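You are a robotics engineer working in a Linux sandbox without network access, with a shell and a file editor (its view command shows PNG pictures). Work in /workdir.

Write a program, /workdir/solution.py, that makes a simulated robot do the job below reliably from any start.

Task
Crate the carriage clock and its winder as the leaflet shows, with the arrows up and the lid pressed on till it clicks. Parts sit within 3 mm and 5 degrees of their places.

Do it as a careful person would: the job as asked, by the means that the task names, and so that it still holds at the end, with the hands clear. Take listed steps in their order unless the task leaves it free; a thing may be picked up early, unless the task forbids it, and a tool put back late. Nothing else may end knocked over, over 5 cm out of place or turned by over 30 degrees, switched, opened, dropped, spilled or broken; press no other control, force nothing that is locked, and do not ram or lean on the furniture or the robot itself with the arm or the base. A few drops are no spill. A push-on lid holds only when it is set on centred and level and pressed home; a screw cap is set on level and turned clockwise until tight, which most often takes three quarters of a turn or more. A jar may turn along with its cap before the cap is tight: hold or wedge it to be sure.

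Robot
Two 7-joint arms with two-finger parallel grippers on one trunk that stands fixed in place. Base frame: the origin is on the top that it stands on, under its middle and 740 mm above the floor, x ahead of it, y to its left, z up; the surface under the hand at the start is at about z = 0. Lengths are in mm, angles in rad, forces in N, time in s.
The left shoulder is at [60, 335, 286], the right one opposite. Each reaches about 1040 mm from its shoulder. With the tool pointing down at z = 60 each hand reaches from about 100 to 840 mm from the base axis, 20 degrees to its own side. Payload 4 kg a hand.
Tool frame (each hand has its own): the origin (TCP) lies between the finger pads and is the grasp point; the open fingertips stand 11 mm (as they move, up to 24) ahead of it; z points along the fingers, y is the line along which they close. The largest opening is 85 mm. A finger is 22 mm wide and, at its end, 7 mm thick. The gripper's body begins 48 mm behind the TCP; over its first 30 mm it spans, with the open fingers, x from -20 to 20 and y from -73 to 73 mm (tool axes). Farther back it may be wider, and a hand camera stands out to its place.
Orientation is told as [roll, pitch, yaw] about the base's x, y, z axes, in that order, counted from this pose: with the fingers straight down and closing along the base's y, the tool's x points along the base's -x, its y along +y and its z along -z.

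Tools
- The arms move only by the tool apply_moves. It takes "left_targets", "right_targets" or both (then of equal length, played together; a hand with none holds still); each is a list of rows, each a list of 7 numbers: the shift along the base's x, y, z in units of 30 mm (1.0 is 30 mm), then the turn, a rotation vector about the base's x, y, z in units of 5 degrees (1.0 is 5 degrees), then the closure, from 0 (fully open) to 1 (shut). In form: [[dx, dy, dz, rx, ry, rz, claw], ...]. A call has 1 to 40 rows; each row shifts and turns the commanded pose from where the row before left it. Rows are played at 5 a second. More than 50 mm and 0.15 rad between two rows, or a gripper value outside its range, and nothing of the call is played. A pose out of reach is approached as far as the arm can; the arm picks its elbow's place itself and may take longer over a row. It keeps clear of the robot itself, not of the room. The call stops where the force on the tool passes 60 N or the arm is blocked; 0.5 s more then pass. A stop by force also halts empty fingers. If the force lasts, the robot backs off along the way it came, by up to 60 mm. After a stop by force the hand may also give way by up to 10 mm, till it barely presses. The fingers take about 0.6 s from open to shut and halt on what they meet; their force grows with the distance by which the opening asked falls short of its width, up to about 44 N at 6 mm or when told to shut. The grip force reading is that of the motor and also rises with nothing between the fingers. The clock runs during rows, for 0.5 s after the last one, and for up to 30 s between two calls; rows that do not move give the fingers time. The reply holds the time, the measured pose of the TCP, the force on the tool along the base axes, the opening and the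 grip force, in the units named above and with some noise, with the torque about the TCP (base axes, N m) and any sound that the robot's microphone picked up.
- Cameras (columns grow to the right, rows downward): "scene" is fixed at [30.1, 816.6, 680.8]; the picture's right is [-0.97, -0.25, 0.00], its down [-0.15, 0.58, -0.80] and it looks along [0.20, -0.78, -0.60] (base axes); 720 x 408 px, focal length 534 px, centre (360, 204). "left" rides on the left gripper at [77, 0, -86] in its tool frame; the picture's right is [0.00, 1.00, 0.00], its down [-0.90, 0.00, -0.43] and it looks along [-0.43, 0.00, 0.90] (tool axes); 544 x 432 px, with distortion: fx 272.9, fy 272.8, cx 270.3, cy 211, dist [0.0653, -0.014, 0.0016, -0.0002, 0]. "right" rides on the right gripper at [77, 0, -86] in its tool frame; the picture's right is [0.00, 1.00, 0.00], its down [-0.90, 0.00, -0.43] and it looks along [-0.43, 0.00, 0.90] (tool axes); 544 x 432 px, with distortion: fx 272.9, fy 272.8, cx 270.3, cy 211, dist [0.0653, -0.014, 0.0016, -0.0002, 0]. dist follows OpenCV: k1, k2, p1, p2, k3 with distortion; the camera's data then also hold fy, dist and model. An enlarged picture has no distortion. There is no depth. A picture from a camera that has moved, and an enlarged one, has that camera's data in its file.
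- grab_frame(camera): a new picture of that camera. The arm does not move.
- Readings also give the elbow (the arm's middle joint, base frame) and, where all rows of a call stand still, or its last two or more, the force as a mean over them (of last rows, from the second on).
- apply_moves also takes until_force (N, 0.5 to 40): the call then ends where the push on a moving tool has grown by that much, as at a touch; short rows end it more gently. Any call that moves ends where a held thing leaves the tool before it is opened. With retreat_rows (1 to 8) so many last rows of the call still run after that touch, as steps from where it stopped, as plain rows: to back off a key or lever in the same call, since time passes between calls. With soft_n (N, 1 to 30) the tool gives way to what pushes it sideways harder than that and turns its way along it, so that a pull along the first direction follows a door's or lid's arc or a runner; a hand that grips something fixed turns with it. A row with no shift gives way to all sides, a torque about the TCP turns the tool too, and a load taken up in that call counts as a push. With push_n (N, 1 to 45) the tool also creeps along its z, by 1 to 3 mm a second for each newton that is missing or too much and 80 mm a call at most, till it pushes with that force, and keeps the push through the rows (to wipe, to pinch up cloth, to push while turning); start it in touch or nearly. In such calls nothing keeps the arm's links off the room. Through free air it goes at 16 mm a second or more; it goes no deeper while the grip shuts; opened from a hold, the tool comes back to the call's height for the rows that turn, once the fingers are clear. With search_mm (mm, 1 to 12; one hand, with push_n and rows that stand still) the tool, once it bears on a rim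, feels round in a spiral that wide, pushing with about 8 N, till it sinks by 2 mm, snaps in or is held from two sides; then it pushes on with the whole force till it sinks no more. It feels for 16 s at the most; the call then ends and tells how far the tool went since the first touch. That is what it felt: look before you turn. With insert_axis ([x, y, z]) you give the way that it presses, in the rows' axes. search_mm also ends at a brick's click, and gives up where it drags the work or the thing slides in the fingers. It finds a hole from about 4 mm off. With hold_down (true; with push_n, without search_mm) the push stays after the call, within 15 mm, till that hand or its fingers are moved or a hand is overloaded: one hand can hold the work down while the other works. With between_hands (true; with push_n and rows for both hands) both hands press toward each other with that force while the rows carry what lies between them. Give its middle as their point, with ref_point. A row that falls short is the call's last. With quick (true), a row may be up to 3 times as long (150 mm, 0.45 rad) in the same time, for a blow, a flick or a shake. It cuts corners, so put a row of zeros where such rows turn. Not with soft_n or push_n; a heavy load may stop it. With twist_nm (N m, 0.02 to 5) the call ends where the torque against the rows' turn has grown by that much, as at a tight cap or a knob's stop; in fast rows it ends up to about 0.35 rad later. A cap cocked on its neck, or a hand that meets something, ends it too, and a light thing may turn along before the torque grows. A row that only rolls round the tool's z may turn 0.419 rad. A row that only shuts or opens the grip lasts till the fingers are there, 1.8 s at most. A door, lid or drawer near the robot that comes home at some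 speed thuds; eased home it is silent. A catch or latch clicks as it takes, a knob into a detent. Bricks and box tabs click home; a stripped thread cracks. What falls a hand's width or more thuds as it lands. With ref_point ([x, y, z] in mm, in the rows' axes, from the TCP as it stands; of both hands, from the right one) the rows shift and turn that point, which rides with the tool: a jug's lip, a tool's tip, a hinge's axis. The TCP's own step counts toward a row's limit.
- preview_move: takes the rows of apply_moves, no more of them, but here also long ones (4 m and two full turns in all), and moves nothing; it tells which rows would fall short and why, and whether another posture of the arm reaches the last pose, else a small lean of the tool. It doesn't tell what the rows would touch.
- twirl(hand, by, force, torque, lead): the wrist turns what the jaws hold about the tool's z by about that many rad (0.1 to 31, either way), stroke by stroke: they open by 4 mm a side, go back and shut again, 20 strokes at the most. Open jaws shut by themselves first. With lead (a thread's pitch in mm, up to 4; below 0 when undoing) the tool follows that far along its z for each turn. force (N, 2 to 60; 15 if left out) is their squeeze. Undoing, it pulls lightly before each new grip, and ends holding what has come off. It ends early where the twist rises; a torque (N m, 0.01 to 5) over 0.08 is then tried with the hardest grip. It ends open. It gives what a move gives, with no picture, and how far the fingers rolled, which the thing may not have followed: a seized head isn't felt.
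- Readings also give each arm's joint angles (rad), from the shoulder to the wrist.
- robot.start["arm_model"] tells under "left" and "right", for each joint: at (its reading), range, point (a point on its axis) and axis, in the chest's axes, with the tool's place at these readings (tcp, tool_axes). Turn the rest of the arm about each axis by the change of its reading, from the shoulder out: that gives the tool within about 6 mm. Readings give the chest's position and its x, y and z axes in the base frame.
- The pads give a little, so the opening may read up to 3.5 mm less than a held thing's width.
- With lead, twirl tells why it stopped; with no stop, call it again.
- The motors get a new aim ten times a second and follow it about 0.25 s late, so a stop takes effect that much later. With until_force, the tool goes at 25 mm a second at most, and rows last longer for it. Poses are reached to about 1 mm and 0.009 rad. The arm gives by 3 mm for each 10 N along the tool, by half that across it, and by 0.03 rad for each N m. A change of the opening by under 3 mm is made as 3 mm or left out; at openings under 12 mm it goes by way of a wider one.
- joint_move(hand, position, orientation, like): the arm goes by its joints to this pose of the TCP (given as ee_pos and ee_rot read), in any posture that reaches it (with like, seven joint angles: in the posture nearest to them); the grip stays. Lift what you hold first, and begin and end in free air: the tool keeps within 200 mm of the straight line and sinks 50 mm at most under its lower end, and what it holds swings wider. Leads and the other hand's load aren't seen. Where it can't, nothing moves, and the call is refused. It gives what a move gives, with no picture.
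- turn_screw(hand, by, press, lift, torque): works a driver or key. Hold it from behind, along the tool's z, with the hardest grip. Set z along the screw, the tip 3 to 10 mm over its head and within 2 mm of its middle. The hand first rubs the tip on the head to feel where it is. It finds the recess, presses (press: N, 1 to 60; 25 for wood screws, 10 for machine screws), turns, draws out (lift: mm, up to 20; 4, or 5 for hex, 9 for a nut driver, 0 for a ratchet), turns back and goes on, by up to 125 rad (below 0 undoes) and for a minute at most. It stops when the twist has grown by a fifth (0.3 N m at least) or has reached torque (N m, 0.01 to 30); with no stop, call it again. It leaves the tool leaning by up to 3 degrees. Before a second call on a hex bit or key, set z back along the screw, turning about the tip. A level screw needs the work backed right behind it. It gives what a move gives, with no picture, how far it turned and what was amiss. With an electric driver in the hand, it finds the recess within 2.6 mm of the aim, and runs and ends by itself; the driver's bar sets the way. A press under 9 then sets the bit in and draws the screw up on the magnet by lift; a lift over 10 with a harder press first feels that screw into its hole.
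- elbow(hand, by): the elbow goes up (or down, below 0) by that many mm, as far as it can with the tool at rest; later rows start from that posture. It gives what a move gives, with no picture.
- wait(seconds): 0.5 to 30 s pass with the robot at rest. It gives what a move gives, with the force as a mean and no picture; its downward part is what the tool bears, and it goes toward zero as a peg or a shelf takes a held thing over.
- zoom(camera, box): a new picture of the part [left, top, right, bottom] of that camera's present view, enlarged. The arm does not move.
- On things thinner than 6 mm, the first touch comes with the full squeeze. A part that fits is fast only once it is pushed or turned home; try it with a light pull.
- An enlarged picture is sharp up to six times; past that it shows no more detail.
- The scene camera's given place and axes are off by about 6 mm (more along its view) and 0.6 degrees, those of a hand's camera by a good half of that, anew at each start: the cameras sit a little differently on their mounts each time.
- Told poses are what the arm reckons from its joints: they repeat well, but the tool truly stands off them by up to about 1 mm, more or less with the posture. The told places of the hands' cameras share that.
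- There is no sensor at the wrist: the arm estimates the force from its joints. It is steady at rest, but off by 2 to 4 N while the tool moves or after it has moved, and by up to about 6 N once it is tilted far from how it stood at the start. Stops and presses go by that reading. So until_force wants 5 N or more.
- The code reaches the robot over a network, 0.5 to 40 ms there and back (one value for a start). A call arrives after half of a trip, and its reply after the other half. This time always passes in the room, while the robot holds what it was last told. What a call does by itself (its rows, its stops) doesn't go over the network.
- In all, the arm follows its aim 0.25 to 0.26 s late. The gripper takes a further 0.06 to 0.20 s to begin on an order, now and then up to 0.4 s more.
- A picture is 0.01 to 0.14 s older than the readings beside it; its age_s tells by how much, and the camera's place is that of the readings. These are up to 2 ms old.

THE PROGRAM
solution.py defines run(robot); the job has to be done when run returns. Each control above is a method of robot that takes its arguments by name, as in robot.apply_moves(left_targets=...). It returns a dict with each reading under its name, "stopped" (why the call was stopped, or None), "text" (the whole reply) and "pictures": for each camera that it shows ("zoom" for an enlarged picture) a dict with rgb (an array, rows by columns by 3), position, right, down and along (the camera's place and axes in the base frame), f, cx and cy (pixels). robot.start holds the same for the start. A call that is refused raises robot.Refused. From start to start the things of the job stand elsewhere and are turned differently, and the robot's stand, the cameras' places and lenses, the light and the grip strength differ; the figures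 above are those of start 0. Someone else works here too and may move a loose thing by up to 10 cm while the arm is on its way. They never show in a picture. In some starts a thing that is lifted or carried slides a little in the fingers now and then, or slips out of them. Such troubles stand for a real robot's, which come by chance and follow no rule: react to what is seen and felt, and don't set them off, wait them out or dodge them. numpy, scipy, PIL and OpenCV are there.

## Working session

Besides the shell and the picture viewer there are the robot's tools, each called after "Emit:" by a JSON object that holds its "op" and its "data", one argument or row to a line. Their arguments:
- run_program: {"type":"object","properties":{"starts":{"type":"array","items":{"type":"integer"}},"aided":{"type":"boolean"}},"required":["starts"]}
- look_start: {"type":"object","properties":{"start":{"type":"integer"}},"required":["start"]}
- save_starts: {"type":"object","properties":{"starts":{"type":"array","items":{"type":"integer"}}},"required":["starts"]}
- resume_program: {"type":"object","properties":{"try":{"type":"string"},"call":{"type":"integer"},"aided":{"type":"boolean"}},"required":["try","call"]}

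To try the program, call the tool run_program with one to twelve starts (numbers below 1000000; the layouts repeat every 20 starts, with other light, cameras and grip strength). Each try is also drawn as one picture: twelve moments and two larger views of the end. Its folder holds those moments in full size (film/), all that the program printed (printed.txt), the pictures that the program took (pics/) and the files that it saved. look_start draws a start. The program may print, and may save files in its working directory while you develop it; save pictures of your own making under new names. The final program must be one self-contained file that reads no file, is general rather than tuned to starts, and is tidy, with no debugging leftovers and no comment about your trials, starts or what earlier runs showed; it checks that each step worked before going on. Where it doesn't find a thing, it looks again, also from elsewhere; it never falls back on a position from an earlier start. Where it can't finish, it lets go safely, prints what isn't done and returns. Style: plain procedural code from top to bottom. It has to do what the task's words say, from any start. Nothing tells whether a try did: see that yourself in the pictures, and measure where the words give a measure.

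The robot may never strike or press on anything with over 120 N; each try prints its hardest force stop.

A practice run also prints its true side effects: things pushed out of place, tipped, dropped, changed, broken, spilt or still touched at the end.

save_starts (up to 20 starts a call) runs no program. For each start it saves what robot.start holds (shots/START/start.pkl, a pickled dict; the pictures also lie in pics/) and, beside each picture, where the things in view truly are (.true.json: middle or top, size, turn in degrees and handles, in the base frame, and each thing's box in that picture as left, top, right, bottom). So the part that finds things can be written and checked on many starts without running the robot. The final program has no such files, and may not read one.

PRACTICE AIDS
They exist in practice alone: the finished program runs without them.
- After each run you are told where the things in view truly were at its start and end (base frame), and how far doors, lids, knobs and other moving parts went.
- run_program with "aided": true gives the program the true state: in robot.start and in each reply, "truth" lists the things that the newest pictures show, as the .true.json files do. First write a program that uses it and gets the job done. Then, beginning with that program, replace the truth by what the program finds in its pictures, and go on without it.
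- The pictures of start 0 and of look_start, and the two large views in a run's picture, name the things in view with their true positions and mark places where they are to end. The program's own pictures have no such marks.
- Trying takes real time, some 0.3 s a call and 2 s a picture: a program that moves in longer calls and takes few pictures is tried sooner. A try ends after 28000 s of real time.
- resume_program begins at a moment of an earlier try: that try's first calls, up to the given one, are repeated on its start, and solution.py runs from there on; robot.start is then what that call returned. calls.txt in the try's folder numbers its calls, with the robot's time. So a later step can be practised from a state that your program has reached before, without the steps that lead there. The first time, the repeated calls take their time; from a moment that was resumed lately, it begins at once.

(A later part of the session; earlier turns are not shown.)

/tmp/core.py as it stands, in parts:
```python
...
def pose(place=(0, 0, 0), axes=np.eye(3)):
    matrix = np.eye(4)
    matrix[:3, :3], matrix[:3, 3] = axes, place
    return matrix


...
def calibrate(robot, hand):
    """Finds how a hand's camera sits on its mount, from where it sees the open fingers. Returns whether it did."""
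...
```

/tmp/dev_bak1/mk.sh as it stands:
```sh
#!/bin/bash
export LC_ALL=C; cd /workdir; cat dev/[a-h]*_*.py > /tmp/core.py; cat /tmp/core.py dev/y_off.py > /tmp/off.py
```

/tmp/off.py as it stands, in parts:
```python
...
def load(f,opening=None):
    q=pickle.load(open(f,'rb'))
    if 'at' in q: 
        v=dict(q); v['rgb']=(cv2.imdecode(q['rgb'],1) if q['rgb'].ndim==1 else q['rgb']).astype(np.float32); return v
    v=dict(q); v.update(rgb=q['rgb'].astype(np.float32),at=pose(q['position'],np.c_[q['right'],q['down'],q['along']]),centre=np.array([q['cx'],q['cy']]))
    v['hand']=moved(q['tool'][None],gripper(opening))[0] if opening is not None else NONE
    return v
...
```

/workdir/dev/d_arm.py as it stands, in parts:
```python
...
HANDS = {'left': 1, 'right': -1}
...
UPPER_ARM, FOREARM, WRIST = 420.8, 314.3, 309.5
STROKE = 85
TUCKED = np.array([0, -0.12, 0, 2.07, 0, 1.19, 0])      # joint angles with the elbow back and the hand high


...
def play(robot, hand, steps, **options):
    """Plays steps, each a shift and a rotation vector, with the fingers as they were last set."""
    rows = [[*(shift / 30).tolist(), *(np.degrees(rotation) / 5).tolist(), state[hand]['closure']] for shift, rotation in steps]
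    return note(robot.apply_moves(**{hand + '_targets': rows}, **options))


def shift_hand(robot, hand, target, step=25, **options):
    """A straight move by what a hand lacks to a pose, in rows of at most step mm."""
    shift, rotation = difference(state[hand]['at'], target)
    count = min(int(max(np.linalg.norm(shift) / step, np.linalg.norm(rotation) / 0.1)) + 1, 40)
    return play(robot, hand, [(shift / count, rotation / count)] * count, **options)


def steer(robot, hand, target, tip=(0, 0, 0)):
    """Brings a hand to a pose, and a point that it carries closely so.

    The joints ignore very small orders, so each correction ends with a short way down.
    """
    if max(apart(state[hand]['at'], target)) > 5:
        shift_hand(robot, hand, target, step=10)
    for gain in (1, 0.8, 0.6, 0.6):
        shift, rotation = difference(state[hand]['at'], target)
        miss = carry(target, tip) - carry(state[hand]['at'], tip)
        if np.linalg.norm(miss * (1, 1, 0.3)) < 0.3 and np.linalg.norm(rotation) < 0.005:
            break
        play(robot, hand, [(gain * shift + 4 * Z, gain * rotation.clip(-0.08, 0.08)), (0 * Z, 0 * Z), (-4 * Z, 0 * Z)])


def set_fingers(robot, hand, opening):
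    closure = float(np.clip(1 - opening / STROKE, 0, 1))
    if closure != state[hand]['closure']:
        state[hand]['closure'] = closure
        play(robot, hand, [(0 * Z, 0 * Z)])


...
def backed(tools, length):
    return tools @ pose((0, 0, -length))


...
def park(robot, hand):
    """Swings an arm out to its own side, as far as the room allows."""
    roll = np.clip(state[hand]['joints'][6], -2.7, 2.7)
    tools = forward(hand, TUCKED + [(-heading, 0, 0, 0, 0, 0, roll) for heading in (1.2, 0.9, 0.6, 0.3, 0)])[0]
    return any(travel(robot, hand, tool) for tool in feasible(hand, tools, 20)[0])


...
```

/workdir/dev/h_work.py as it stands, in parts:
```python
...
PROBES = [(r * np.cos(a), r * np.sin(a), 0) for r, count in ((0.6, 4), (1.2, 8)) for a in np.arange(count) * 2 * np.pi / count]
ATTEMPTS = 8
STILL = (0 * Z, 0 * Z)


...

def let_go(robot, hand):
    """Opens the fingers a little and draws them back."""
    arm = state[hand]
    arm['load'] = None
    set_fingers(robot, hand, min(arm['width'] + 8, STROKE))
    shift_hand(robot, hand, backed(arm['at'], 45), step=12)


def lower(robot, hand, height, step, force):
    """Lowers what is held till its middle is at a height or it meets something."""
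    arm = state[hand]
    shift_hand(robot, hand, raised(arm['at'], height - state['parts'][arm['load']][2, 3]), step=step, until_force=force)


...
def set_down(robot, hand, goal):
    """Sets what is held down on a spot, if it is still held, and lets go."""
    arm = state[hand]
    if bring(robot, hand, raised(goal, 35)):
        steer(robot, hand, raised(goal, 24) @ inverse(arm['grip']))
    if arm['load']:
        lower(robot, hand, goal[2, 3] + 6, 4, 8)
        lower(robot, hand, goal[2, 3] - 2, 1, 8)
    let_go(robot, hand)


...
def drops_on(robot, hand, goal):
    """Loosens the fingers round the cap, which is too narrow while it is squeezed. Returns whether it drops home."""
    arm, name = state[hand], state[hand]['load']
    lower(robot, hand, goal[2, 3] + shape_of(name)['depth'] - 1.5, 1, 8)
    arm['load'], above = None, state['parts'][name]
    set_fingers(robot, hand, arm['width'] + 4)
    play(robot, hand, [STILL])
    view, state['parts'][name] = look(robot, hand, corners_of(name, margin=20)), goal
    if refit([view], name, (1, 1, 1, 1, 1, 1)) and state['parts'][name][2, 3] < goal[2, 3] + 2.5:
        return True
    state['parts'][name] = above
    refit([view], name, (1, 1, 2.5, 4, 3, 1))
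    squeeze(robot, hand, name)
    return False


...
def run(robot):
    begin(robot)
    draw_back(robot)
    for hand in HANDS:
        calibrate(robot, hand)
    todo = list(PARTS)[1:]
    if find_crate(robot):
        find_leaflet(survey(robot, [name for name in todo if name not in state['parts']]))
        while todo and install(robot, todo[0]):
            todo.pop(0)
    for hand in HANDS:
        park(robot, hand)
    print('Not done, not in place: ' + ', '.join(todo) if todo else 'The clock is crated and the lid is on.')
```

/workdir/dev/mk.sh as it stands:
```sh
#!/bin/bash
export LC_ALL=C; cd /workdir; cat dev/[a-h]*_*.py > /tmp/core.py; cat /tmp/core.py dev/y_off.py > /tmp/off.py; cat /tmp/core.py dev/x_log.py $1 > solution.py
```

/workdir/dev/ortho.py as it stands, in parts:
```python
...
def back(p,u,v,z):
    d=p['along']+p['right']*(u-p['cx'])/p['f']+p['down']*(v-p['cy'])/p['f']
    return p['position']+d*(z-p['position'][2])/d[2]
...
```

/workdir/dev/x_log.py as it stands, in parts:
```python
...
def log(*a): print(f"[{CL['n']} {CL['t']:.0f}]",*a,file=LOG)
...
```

```bash
cd /workdir; dev/lg 034_start59 "far panel ==>" 50 ; grep -c . /tmp/sim.txt; grep -E "X[lr]|FAILED|NONE|NOVIEW|NOPARK|Error" /tmp/sim.txt | cut -c1-220; for r in runs/03[34]*; do echo $r; grep -h "STOP\|REFUSED\|FAILED\|UNSEEN\|heard" $r/log.txt | sed 's/  */ /g' | cut -c1-170 | head -20; done
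```

```text
[350 481] move_part far panel ==> placed 
[350 481] plan near panel n 8 final True left w 5 o 27.0 slant 0/0 goal [0 -43 101 0 0 0.] 
[355 483] fit #116 see_site v[108, 109, 110] sup 0.98 n 412 d [0.73 0.12] [-0.09 -0.68 0.26 -0.1 0.06 0.04] 
[357 486] refit #117 see_part v[111] sup [1.0] n 36 d [0.6 0.4] [210.2 114.5 60.8 0.4 -0.1 0.1] 
[363 492] refit #118 see_part v[112] sup [1.0] n 70 d [0.2 0.1] [210.3 114.3 61 0.5 0 0.] 
[366 497] apply l [210.5 113.4 159.1] F [1.8, 0.6, 1.1] o 0.0 STOP ['stopped in row 6 (left hand): the held thing left the tool; the commanded pose is now the measured one']
[368 499] pick -> False 
[368 499] move_part near panel ==> lost 
[370 505] travel FAILED 
[370 505] travel FAILED 
[378 521] refit #119 inspect v[113, 114] sup [0.97] n 297 d [1.5 0.5] [211.6 114.1 61.6 0.1 -0.1 -0.1] 
[378 521] inspect -> True 1.5s
[378 521] plan near panel n 8 final True right w 5 o 27.0 slant 0/0 goal [0 -43 101 0 0 180.] 
[383 530] fit #120 see_site v[115, 116, 117] sup 0.98 n 436 d [0.38 0.16] [-0.33 0.18 0.07 0.11 0.03 0.12] 
[385 538] refit #121 see_part v[118] sup [1.0] n 82 d [0.3 0.2] [211.4 114.1 61.8 -0 -0.1 -0.2] 
[387 539] refit #122 see_part v[119] sup [1.0] n 92 d [0.2 0.1] [211.5 114.3 61.8 -0.1 -0.2 -0.1] 
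[392 544] refit #123 see_load v[120, 121] sup [1.0] n 130 d [0.2 0.3] [212 114.2 106.6 0.4 -0.3 0.2] 
[392 544] pick -> True 
[396 552] refit #124 see_load v[122, 123] sup [0.96] n 132 d [0.2 0.3] [0.1 -42.9 213.5 -0.2 0.2 179.6] 
[402 560] lower to 190.0 F [-0.7 -0.5 -1.2] o 4.8 part [-0.8 -43.5 191 0.3 -0 -179.8] 
[404 560] refit #125 see_load v[124, 125] sup [0.97] n 128 d [0.8 0.3] [-0.1 -43.3 190.6 0 -0.1 -179.8] 
[405 562] lower to 184.0 F [-0.7 -0.2 -1.4] o 4.8 part [0.3 -43.6 184.4 0 -0.1 -179.8] 
[407 562] refit #126 see_load v[126, 127] sup [0.98] n 131 d [0.2 0.2] [0.5 -43.6 184.4 0 -0.4 -179.9] 
[408 568] lower to 116.0 F [-0.5 -0.1 -0.1] o 4.8 part [0.8 -43.5 114.9 0 -0.4 -179.9] 
[408 568] slides_in -> True 
[412 577] apply r [-0.8 -42.1 171.8] F [0.7, -0.5, 0.1] o 0.0 {'until_force': 8} STOP ["stopped in row 28 (right hand): the force on the tool changed by as much as was asked; the commanded p
[413 578] pressed_down -> True 
[413 578] move_part near panel ==> placed 
[413 578] plan left panel n 24 final True right w 5 o 27.0 slant 0/0 goal [-72 -0 101 0 0 90.] 
[418 584] fit #127 see_site v[128, 129, 130] sup 0.99 n 548 d [0.84 0.19] [-0.04 -0.72 -0.43 -0.07 0.1 -0.15] 
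[420 588] refit #128 see_part v[131] sup [0.99] n 124 d [1.1 0.4] [355.6 59 61.2 0.2 -0.3 0.1] 
[426 594] refit #129 see_part v[132] sup [1.0] n 124 d [0.2 0.1] [355.6 58.8 61.3 0.2 -0.4 0.2] 
[431 598] refit #130 see_load v[133, 134] sup [1.0] n 148 d [0.3 0.3] [356.1 59.7 105.7 0.5 -0.5 0.1] 
[431 598] pick -> True 
[435 603] refit #131 see_load v[135, 136] sup [1.0] n 148 d [0.4 0.2] [-72.8 -0.1 213.3 -0.2 0.2 90.] 
[441 611] lower to 189.7 F [1.2 0.9 0.6] o 4.8 part [-71.9 0 190.3 -0.1 0.2 89.7] 
[443 611] refit #132 see_load v[137, 138] sup [1.0] n 135 d [0.1 0.1] [-71.9 -0 190.2 -0.1 0.3 89.8] 
[444 613] lower to 183.7 F [-0.3 -0.2 0.] o 4.8 part [-71.6 -0 183.6 -0.2 0.3 89.8] 
[446 613] refit #133 see_load v[139, 140] sup [0.99] n 127 d [0 0.] [-71.6 0 183.6 -0.2 0.3 89.8] 
[447 620] lower to 100.7 F [0 -0.7 2.5] o 4.8 part [-72 -0.3 100.7 -0.1 0.2 89.8] 
[447 620] slides_in -> True 
[451 626] apply r [-73.2 -0.5 171.6] F [0.6, -0.6, 0.9] o 0.0 {'until_force': 8} STOP ["stopped in row 15 (right hand): the force on the tool changed by as much as was asked; the commanded p
[452 627] pressed_down -> True 
[452 627] move_part left panel ==> placed 
[452 627] plan right panel n 24 final True right w 5 o 27.0 slant 0/0 goal [72 0 101 0 0 90.] 
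[457 630] fit #134 see_site v[141, 142, 143] sup 0.99 n 546 d [1.36 0.37] [-1.02 -0.9 0.08 -0.03 0.25 0.26] 
[459 633] refit #135 see_part v[144] sup [1.0] n 124 d [1.3 0.4] [355.8 114 61.2 0.2 -0.3 0.1] 
[462 636] refit #136 see_part v[145] sup [1.0] n 124 d [0.1 0.1] [355.9 114 61.2 0.2 -0.4 0.] 
[467 640] refit #137 see_load v[146, 147] sup [1.0] n 148 d [0.2 0.5] [356.6 114.3 106.4 0.5 -0.5 0.6] 
[467 640] pick -> True 
98
runs/033_start45
[144 234] refit #27 see_part v[41] UNSEEN sup [0.28, 0.33, 0.46, 0.32] n 255 d [0. 0.] [ 180.9 -100.2 34.4 -89.8 -0.2 90. ] 
[412 609] apply l [-72.7 -42.4 168.6] F [-1.3, -0.5, -0.9] o 20.0 {'until_force': 8} STOP ["stopped in row 11 (left hand): the force on the tool changed by as much as was
[466 668] apply l [ -0.3 43.8 172.1] F [0.3, 1.2, -0.7] o 0.0 {'until_force': 8} STOP ["stopped in row 27 (left hand): the force on the tool changed by as much as was ask
[505 715] apply l [ 0.2 -42. 172. ] F [-0.2, -0.3, 1.4] o 0.0 {'until_force': 8} STOP ["stopped in row 27 (left hand): the force on the tool changed by as much as was ask
[546 772] apply r [-73.5 0.1 171.6] F [1.9, -1.4, -0.2] o 0.0 {'until_force': 8} STOP ["stopped in row 14 (right hand): the force on the tool changed by as much as was as
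[585 818] apply r [ 70.6 0.4 171.3] F [1.4, -1.2, -0.2] o 0.0 {'until_force': 8} STOP ["stopped in row 15 (right hand): the force on the tool changed by as much as was as
[622 877] apply l [ -0.2 0.3 179.6] F [-6.1, 4.7, 22.5] o 22.0 {'push_n': 25} ['heard: snap']
runs/033_start63
[393 529] apply l [ -1.3 45.3 171.7] F [0.5, 0.5, 1.8] o 0.0 {'until_force': 8} STOP ["stopped in row 29 (left hand): the force on the tool changed by as much as was aske
[432 575] apply l [ 0.6 -40.2 171.7] F [0.9, 1.0, 2.1] o 0.0 {'until_force': 8} STOP ["stopped in row 26 (left hand): the force on the tool changed by as much as was aske
[475 634] apply r [-71.9 0.1 171.5] F [0.2, 0.8, 1.0] o 0.0 {'until_force': 8} STOP ["stopped in row 15 (right hand): the force on the tool changed by as much as was aske
[511 675] apply r [ 72. -0.2 171.5] F [-0.4, 1.5, 0.6] o 0.0 {'until_force': 8} STOP ["stopped in row 14 (right hand): the force on the tool changed by as much as was ask
[548 730] apply l [ -1.6 1.1 182.1] F [-4.8, 5.7, 24.3] o 22.1 {'push_n': 25} ['heard: snap']
runs/034_start41
[148 215] apply l [-175.8 -175.3 34.2] F [-0.5, 0.0, 2.0] o 53.2 STOP ['stopped in row 1 (left hand): the held thing left the tool; the commanded pose is now the measured
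[328 426] apply r [ 0.1 41.3 171.9] F [-0.6, 0.5, 0.5] o 0.0 {'until_force': 8} STOP ["stopped in row 26 (right hand): the force on the tool changed by as much as was ask
[365 471] apply r [ 0.8 -44.7 171.8] F [-0.5, 0.6, 0.3] o 0.0 {'until_force': 8} STOP ["stopped in row 25 (right hand): the force on the tool changed by as much as was as
[403 521] apply r [-71.4 -0.9 172. ] F [-1.0, 0.2, 0.3] o 0.0 {'until_force': 8} STOP ["stopped in row 18 (right hand): the force on the tool changed by as much as was as
[442 568] apply r [ 73.7 -0.6 171.9] F [-1.6, 1.0, 0.3] o 0.0 {'until_force': 8} STOP ["stopped in row 14 (right hand): the force on the tool changed by as much as was as
[472 610] apply r [ 4.9 -1.2 181.2] F [-7.3, -12.6, 20.3] o 22.0 {'push_n': 25} ['heard: snap']
runs/034_start54
[397 543] apply l [ 0.9 42.7 171.9] F [-1.2, 1.8, 1.2] o 0.0 {'until_force': 8} STOP ["stopped in row 29 (left hand): the force on the tool changed by as much as was aske
[436 590] apply l [ -1.6 -43.4 171.8] F [-0.8, 0.6, 0.3] o 0.0 {'until_force': 8} STOP ["stopped in row 27 (left hand): the force on the tool changed by as much as was as
[474 644] apply r [-72. -0.1 171.8] F [1.0, 1.0, 2.0] o 0.0 {'until_force': 8} STOP ["stopped in row 16 (right hand): the force on the tool changed by as much as was aske
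[513 689] apply r [ 71.3 -0.5 171.7] F [-3.6, 1.4, 2.8] o 0.0 {'until_force': 8} STOP ["stopped in row 15 (right hand): the force on the tool changed by as much as was as
[549 751] apply l [ -0.3 0.1 180.6] F [-4.4, 6.4, 22.9] o 22.1 {'push_n': 25} ['heard: snap']
runs/034_start57
[330 428] apply l [ 0.9 43.5 171.9] F [0.9, 1.1, 1.0] o 0.0 {'until_force': 8} STOP ["stopped in row 27 (left hand): the force on the tool changed by as much as was asked
[369 474] apply l [ -0.2 -42.4 171.9] F [-1.1, 0.9, -0.6] o 0.0 {'until_force': 8} STOP ["stopped in row 27 (left hand): the force on the tool changed by as much as was a
[411 533] apply r [-72.5 0.1 171.5] F [-1.0, 1.0, 1.3] o 0.0 {'until_force': 8} STOP ["stopped in row 15 (right hand): the force on the tool changed by as much as was ask
[449 577] apply r [ 72. 0.2 171.6] F [-0.7, -0.7, 2.2] o 0.0 {'until_force': 8} STOP ["stopped in row 13 (right hand): the force on the tool changed by as much as was ask
[480 623] apply l [ -0.1 0.4 179.2] F [-2.2, 5.6, 24.9] o 22.1 {'push_n': 25} ['heard: snap']
runs/034_start59
[349 480] apply l [ -1. 42.7 171.7] F [1.1, 1.3, 1.0] o 0.0 {'until_force': 8} STOP ["stopped in row 28 (left hand): the force on the tool changed by as much as was asked
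[366 497] apply l [210.5 113.4 159.1] F [1.8, 0.6, 1.1] o 0.0 STOP ['stopped in row 6 (left hand): the held thing left the tool; the commanded pose is now the measured on
[370 505] travel FAILED 
[370 505] travel FAILED 
[412 577] apply r [ -0.8 -42.1 171.8] F [0.7, -0.5, 0.1] o 0.0 {'until_force': 8} STOP ["stopped in row 28 (right hand): the force on the tool changed by as much as was a
[451 626] apply r [-73.2 -0.5 171.6] F [0.6, -0.6, 0.9] o 0.0 {'until_force': 8} STOP ["stopped in row 15 (right hand): the force on the tool changed by as much as was as
[487 667] apply r [ 71.5 -1.6 171.8] F [0.7, -1.1, 1.6] o 0.0 {'until_force': 8} STOP ["stopped in row 14 (right hand): the force on the tool changed by as much as was as
[521 717] apply l [ -0.3 -0.3 181.9] F [-2.2, 5.7, 23.5] o 22.1 {'push_n': 25} ['heard: snap']
```

```bash
cd /workdir; grep -H "left the tool\|heard" runs/0[123]*/log.txt | grep -v snap | sed 's/  */ /g; s/runs.//; s/.log.txt//' | cut -c1-175 | tail -40; dev/lg 034_start59 "v.112" 9 1; dev/vs 034_start59 3 112 113 114; tail -42 /tmp/sim.txt | cut -c1-150 | grep "clock:\|lid:"
```

```text
015_start40:[38 66] apply r [-211.7 5.3 44.7] F [-0.2, -2.1, 0.7] o 49.7 STOP ['stopped in row 1 (right hand): the held thing left the tool; the commanded pose is now the meas
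018_start40:[40 69] apply r [-211. 4.9 43.2] F [-1.4, -4.2, 1.9] o 49.3 STOP ['stopped in row 1 (right hand): the held thing left the tool; the commanded pose is now the measu
022_start40:[227 307] apply l [ 22.6 -133.4 37.3] F [2.2, -0.5, 2.3] o 49.7 STOP ['stopped in row 1 (left hand): the held thing left the tool; the commanded pose is now the me
024_start40:[43 73] apply r [-209.6 4.8 43.2] F [-0.9, -1.9, 1.6] o 49.3 STOP ['stopped in row 1 (right hand): the held thing left the tool; the commanded pose is now the meas
024_start40:[218 288] apply l [ 10. -118.8 37.6] F [0.9, -0.5, 1.1] o 49.3 STOP ['stopped in row 1 (left hand): the held thing left the tool; the commanded pose is now the mea
024_start49:[215 283] apply r [ -1.3 0. 153.4] F [0.1, 0.1, 1.3] o 48.8 {'until_force': 8} STOP ['stopped in row 5 (right hand): the held thing left the tool; the commanded po
025_start40:[161 244] apply l [ 22.7 -134. 37.6] F [0.4, -0.3, 2.4] o 49.7 STOP ['stopped in row 1 (left hand): the held thing left the tool; the commanded pose is now the mea
025_start40:[162 245] apply l [ 22.1 -133.9 68.5] F [1.7, -0.7, -0.1] o 49.3 STOP ['stopped in row 5 (left hand): the held thing left the tool; the commanded pose is now the m
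025_start40:[183 279] apply l [ 22.3 -134.8 37.4] F [0.8, -0.8, 0.5] o 50.0 STOP ['stopped in row 1 (left hand): the held thing left the tool; the commanded pose is now the me
025_start40:[184 280] apply l [ 21.9 -134.8 63.8] F [0.5, -0.8, 0.1] o 47.9 STOP ['stopped in row 4 (left hand): the held thing left the tool; the commanded pose is now the me
025_start42:[45 74] joint l [-167.6 -17.3 105.8] F [0.0, -0.5, 0.7] o 47.2 STOP ['stopped (left hand): the held thing left the tool; the commanded pose is now the measured one
025_start49:[148 226] apply r [ 46.3 -154. 51.9] F [-0.2, 0.4, -0.7] o 51.6 STOP ['stopped in row 3 (right hand): the held thing left the tool; the commanded pose is now the m
025_start49:[149 228] apply r [ 46.1 -154. 39.4] F [0.6, 0.2, 1.2] o 46.8 {'until_force': 8} STOP ['stopped in row 4 (right hand): the held thing left the tool; the commanded 
025_start49:[173 258] apply r [ 46.4 -155.5 37.7] F [1.4, 0.2, 1.6] o 49.6 STOP ['stopped in row 1 (right hand): the held thing left the tool; the commanded pose is now the me
026_start49:[22 246] apply r [ 46.4 -152.6 37.5] F [1.2, -1.1, 0.0] o 56.8 STOP ['stopped in row 1 (right hand): the held thing left the tool; the commanded pose is now the me
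026_start49:[46 280] apply r [ 45. -152.3 37.9] F [1.4, -0.4, 1.6] o 55.2 STOP ['stopped in row 12 (right hand): the held thing left the tool; the commanded pose is now the me
026_start49:[70 310] apply r [ 43.6 -151.7 37.1] F [0.6, 0.3, 1.1] o 53.2 STOP ['stopped in row 1 (right hand): the held thing left the tool; the commanded pose is now the mea
031_start46:[40 74] apply r [-156.5 21.5 59.2] F [0.9, -0.4, 1.7] o 24.9 STOP ['stopped in row 1 (right hand): the held thing left the tool; the commanded pose is now the meas
031_start46:[42 76] joint r [-134.6 23.1 85. ] F [0.3, -1.1, 5.0] o 22.0 STOP ['stopped (right hand): the held thing left the tool; the commanded pose is now the measured one'
031_start46:[65 106] apply r [-147.1 22.2 58.5] F [0.1, -1.2, -0.3] o 24.0 STOP ['stopped in row 1 (right hand): the held thing left the tool; the commanded pose is now the me
031_start46:[67 108] joint r [-141.4 22.4 67.6] F [0.6, -0.6, 3.5] o 22.9 STOP ['stopped (right hand): the held thing left the tool; the commanded pose is now the measured one
031_start46:[104 176] apply r [-145.9 22.8 53. ] F [-0.2, -2.5, 2.2] o 24.9 STOP ['stopped in row 1 (right hand): the held thing left the tool; the commanded pose is now the m
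031_start46:[157 236] apply r [-15.5 -0. 85.8] F [0.8, -2.0, 4.2] o 52.4 {'until_force': 8} STOP ['stopped in row 9 (right hand): the held thing left the tool; the commanded p
031_start47:[65 105] apply r [-263.1 27.1 96.7] F [0.8, -1.1, -1.6] o 22.4 STOP ['stopped in row 6 (right hand): the held thing left the tool; the commanded pose is now the me
031_start47:[90 138] apply r [-177.6 42.3 97.2] F [0.2, -1.5, -1.6] o 22.8 STOP ['stopped in row 6 (right hand): the held thing left the tool; the commanded pose is now the me
031_start51:[39 59] apply r [-27.2 142.4 77. ] F [-2.1, -1.9, -0.3] o 22.4 STOP ['stopped in row 4 (right hand): the held thing left the tool; the commanded pose is now the me
031_start51:[99 136] apply r [-21. 104.9 83.5] F [-0.6, 0.0, 0.1] o 21.9 STOP ['stopped in row 5 (right hand): the held thing left the tool; the commanded pose is now the meas
031_start51:[128 182] apply l [-18.2 105.5 92.1] F [-1.0, -0.5, -0.7] o 22.4 STOP ['stopped in row 6 (left hand): the held thing left the tool; the commanded pose is now the m
031_start51:[151 220] apply l [-16.8 103.7 61.5] F [-0.3, 0.4, 0.0] o 24.3 STOP ['stopped in row 2 (left hand): the held thing left the tool; the commanded pose is now the mea
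031_start51:[153 221] joint l [ 1.1 76.8 107.3] F [-0.3, 0.4, -0.9] o 22.7 STOP ['stopped (left hand): the held thing left the tool; the commanded pose is now the measured one
034_start41:[148 215] apply l [-175.8 -175.3 34.2] F [-0.5, 0.0, 2.0] o 53.2 STOP ['stopped in row 1 (left hand): the held thing left the tool; the commanded pose is now the m
034_start59:[366 497] apply l [210.5 113.4 159.1] F [1.8, 0.6, 1.1] o 0.0 STOP ['stopped in row 6 (left hand): the held thing left the tool; the commanded pose is now the meas
[363 492] refit #118 see_part v[112] sup [1.0] n 70 d [0.2 0.1] [210.3 114.3 61 0.5 0 0.] 
[364 494] apply l [209.3 114 119.3] F [0.2, -0.9, -0.9] o 26.9 {'until_force': 12} 
[365 495] apply l [209.2 113.9 119.8] F [0.6, -0.8, 1.3] o 4.8 
[366 497] apply l [210.5 113.4 159.1] F [1.8, 0.6, 1.1] o 0.0 STOP ['stopped in row 6 (left hand): the held thing left the tool; the commanded pose is now the measured one']
[367 498] apply l [210.6 113.3 159.1] F [1.7, 0.8, 0.7] o 12.8 
[368 499] apply l [210.7 113.4 204.2] F [0.4, -0.3, 0.4] o 12.8 
[368 499] pick -> False 
[368 499] move_part near panel ==> lost 
[369 505] joint l [196.1 143.6 298.7] F [0.5, 1.4, -0.7] o 12.8 
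14/0 t410 cpu5 clock:l n41 w72 o85 0/0 [180, -40, 0] | clock:l n49 w62 o84 45/45 [180, -40, 45]
14/1 t410 cpu5 clock:l n55 w62 o84 0/0 [180, -40, 0] | clock:l n49 w62 o84 45/45 [180, -40, 45]
14/2 t408 cpu5 moved foam bed | clock:l n41 w72 o85 0/0 [180, -40, 0] | clock:l n49 w62 o84 45/45 [180, -40, 45]
14/3 t415 cpu5 moved clock | clock:l n135 w62 o84 0/0 [180, -40, 0] | clock:l n49 w62 o84 45/45 [180, -40, 45]
14/4 t410 cpu5 moved lid | clock:l n41 w72 o85 0/0 [180, -40, 0] | clock:l n49 w62 o84 45/45 [180, -40, 45]
14/5 t403 cpu5 moved lid | clock:l n55 w62 o84 0/0 [180, -40, 0] | clock:l n49 w62 o84 45/45 [180, -40, 45]
18/0 t362 cpu5 clock:l n297 w62 o84 0/0 [-380, 0, -90] | clock:l n49 w62 o84 45/45 [180, -40, -135]
18/1 t355 cpu5 clock:l n280 w62 o84 0/0 [180, -40, 90] | clock:l n36 w62 o84 45/45 [180, -40, 45]
18/2 t365 cpu5 moved foam cap | clock:l n297 w62 o84 0/0 [-380, 0, -90] | clock:l n49 w62 o84 45/45 [180, -40, -135]
18/3 t368 cpu5 moved foam bed | clock:l n280 w62 o84 0/0 [180, -40, 90] | clock:l n36 w62 o84 45/45 [180, -40, 45]
18/4 t361 cpu4 moved foam cap | clock:l n297 w62 o84 0/0 [-380, 0, -90] | clock:l n49 w62 o84 45/45 [180, -40, -135]
18/5 t336 cpu3 moved clock | clock:l n64 w62 o84 45/45 [180, -40, 45]
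19/0 t410 cpu7 inder:l n4 w24 o46 30/30 | clock:l n23 w40 o62 3/15 [160, -100, 0] | clock:r n8 w40 o62 45/45 [-180, 0, 90]
19/1 t415 cpu7 inder:l n4 w24 o46 30/30 | clock:l n23 w40 o62 3/15 [160, -100, 0] | clock:r n8 w40 o62 45/45 [-180, 0, 90]
19/2 t408 cpu6 moved foam bed | inder:l n4 w24 o46 30/30 | clock:l n23 w40 o62 3/15 [160, -100, 0] | clock:r n8 w40 o62 45/45 [-180, 0, 90]
19/3 t410 cpu5 moved lid | inder:l n4 w24 o46 30/30 | clock:l n4 w72 o85 21/15 [-380, 0, 0] | clock:l n6 w40 o62 45/45 [160, -20, -90]
19/4 t412 cpu7 moved lid | inder:l n4 w24 o46 30/30 | clock:l n23 w40 o62 3/15 [160, -100, 0] | clock:r n8 w40 o62 45/45 [-180, 0, 90]
19/5 t412 cpu7 moved foam cap | inder:l n4 w24 o46 30/30 | clock:l n4 w72 o85 21/15 [-380, 0, 0] | clock:l n14 w40 o62 45/45 [160, -100, -90]
```

```bash
cd /workdir; grep -h calibrate runs/0[23]*/log.txt | awk '{print $4,$5}' | sort | uniq -c; python - <<'E'
import json,collections
for n in range(20):
    T=[]
    for c in ('scene','left','right'): T+=json.load(open(f'/workdir/shots/{n}/pics/000_{c}.true.json'))['things']
    print(n,sorted({(t['name'][:2],round(t['tilt']),round(t['yaw'])) for t in T if 'panel' in t['name'] or 'post' in t['name'] or 'winder' in t['name']}))
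print([t for t in T if 'panel' in t['name']][0])
E
dev/vs 034_start59 3 113 114 156 157 158 164; ls runs/034_start59 | grep -v "^v"; ls runs/034_start59/film
```

```text
     23 left True
     23 right True
0 [('cl', 0, -90), ('co', 0, -90), ('lo', 0, -90), ('sh', 0, -90)]
1 [('cl', 0, -90), ('co', 0, -90), ('lo', 0, -90), ('sh', 0, -90)]
2 [('cl', 0, -90), ('co', 0, -90), ('lo', 0, -90), ('sh', 0, -90)]
3 [('cl', 0, -90), ('co', 0, -90), ('lo', 0, -90), ('sh', 0, -90)]
4 [('cl', 0, -90), ('co', 0, -90), ('lo', 0, -90), ('sh', 0, -90)]
5 [('cl', 0, -90), ('co', 0, -90), ('lo', 0, -90), ('sh', 0, -90)]
6 [('co', 0, -90), ('lo', 0, -90), ('sh', 0, -90)]
7 [('cl', 0, -90), ('co', 0, -90), ('lo', 0, -90), ('sh', 0, -90)]
8 [('cl', 0, -90), ('co', 0, -90), ('lo', 0, -90), ('sh', 0, -90)]
9 [('cl', 0, -90), ('co', 0, -90), ('lo', 0, -90), ('sh', 0, -90)]
10 [('cl', 0, -90), ('co', 0, -90), ('lo', 0, -90), ('sh', 0, -90)]
11 [('cl', 0, -90), ('co', 0, -90), ('lo', 0, -90), ('sh', 0, -90)]
12 [('cl', 0, -90), ('co', 0, -90), ('lo', 0, -90), ('sh', 0, -90)]
13 [('cl', 0, -90), ('co', 0, -90), ('lo', 0, -90), ('sh', 0, -90)]
14 [('cl', 0, -90), ('co', 0, -90), ('lo', 0, -90), ('sh', 0, -90)]
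15 [('cl', 0, -90), ('co', 0, -90), ('lo', 0, -90), ('sh', 0, -90)]
16 [('cl', 0, -90), ('co', 0, -90), ('lo', 0, -90), ('sh', 0, -90)]
17 [('cl', 0, -90), ('co', 0, -90), ('lo', 0, -90), ('sh', 0, -90)]
18 [('cl', 0, -90), ('co', 0, -90), ('lo', 0, -90), ('sh', 0, -90)]
19 [('cl', 0, -90), ('co', 0, -90), ('lo', 0, -90), ('sh', 0, -90)]
{'name': 'long panel', 'centre': [400.0, -180.0, 61.0], 'size': [134.0, 5.0, 94.0], 'yaw': -90.0, 'tilt': 0, 'foot_top_z': [14.0, 108.0], 'box': [405, 76, 460, 109]}
calls.txt
film
film.png
fits.pkl
log.txt
pics
printed.txt
solution.py
00_0s.png
01_33s.png
02_80s.png
03_103s.png
04_132s.png
05_164s.png
06_232s.png
07_292s.png
08_366s.png
09_456s.png
10_630s.png
11_726s.png
```

View /tmp/m1.png

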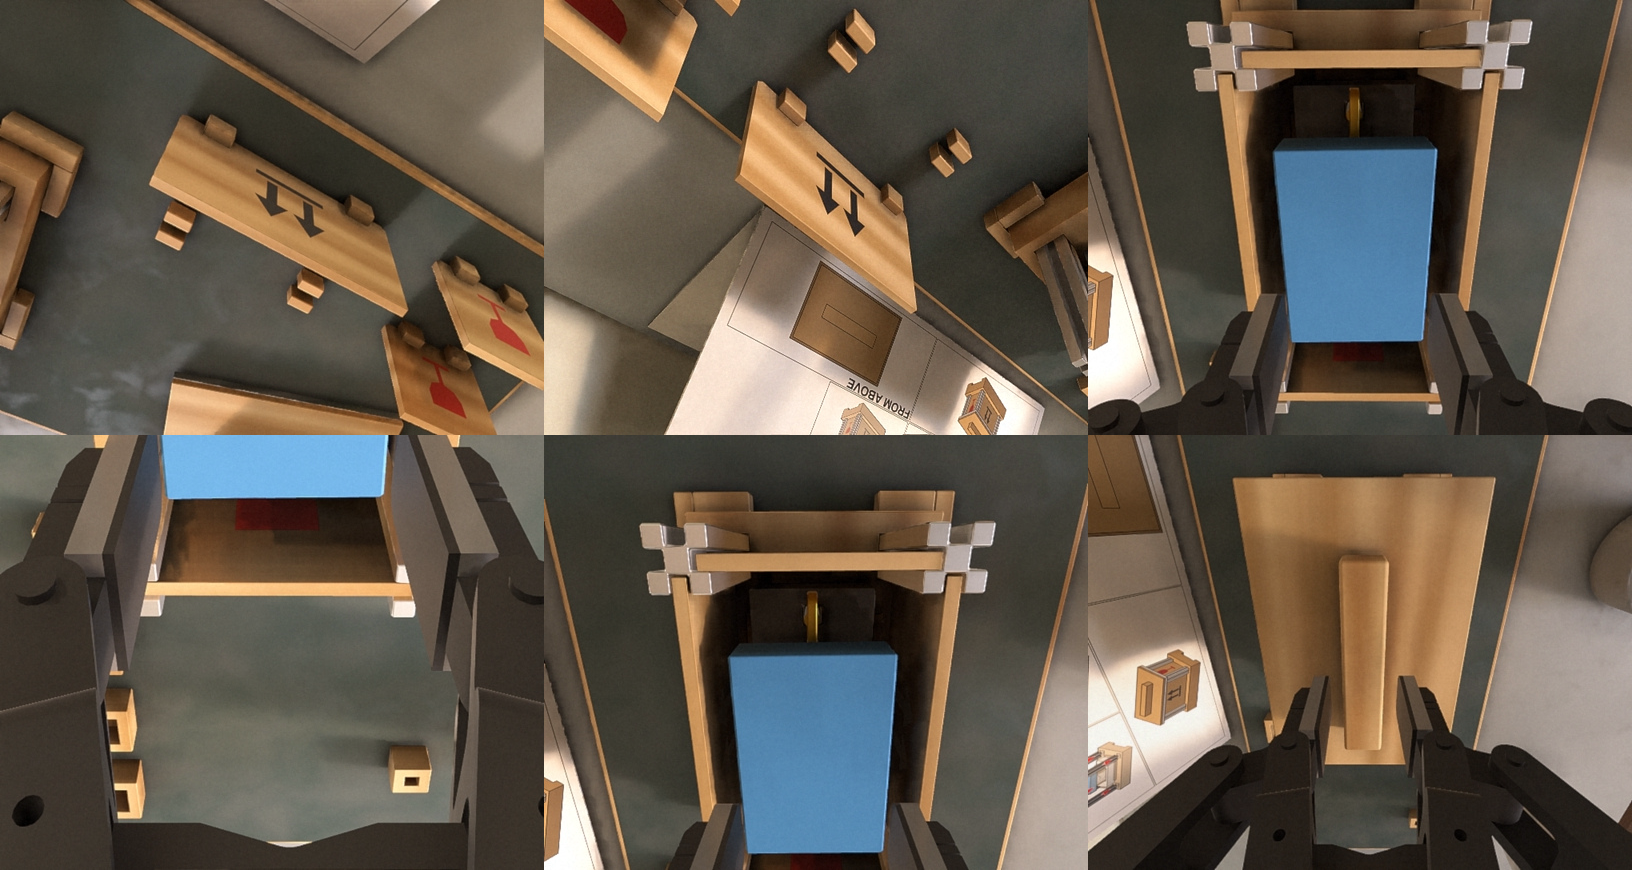

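```bash
cd /workdir; python - <<'E'
p='dev/h_work.py'; s=open(p).read()
s=s.replace("ATTEMPTS = 8","ATTEMPTS = 10")
s=s.replace('''def let_go(robot, hand):
    """Opens the fingers a little and draws them back."""''','''def let_go(robot, hand, back=45):
    """Opens the fingers a little and draws them back."""''')
s=s.replace("shift_hand(robot, hand, backed(arm['at'], 45), step=12)","shift_hand(robot, hand, backed(arm['at'], back), step=12)")
s=s.replace('''        lower(robot, hand, goal[2, 3] - 2, 1, 8)
    let_go(robot, hand)
''','''        lower(robot, hand, goal[2, 3] - 2, 1, 8)
    let_go(robot, hand, 45 if arm['load'] else 0)
''')
s=s.replace('''    for hand in HANDS:
        calibrate(robot, hand)
''','''    for hand in HANDS:
        if not calibrate(robot, hand) and park(robot, hand):
            calibrate(robot, hand)
''')
open(p,'w').write(s)
p='dev/d_arm.py'; s=open(p).read()
s=s.replace("[(gain * shift + 4 * Z, gain * rotation.clip(-0.08, 0.08)), (0 * Z, 0 * Z), (-4 * Z, 0 * Z)]","[(gain * shift.clip(-8, 8) + 4 * Z, gain * rotation.clip(-0.08, 0.08)), STILL, (-4 * Z, 0 * Z)]")
s=s.replace("play(robot, hand, [(0 * Z, 0 * Z)])","play(robot, hand, [STILL])")
s=s.replace("STROKE = 85\n","STROKE = 85\nSTILL = (0 * Z, 0 * Z)\n")
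open(p,'w').write(s)
p='dev/h_work.py'; s=open(p).read()
s=s.replace("STILL = (0 * Z, 0 * Z)\n","")
open(p,'w').write(s)
E
bash dev/mk.sh
cat > dev/odd <<'E'
#!/bin/bash
# unusual events of runs
for r in /workdir/runs/$1*; do echo "$(basename $r) $(tail -1 $r/printed.txt)"; grep -h "STOP\|REFUSED\|FAILED\|UNSEEN\|heard\|-> False\|==> \(again\|stuck\)" $r/log.txt | grep -v "o 0.0 {'until_force': 8} STOP\|'push_n': 25} *\['heard: snap" | sed 's/  */ /g; s/the commanded pose.*//' | cut -c1-150 | head -${2:-12}; done
E
chmod +x dev/odd
```

```text
(no output)
```

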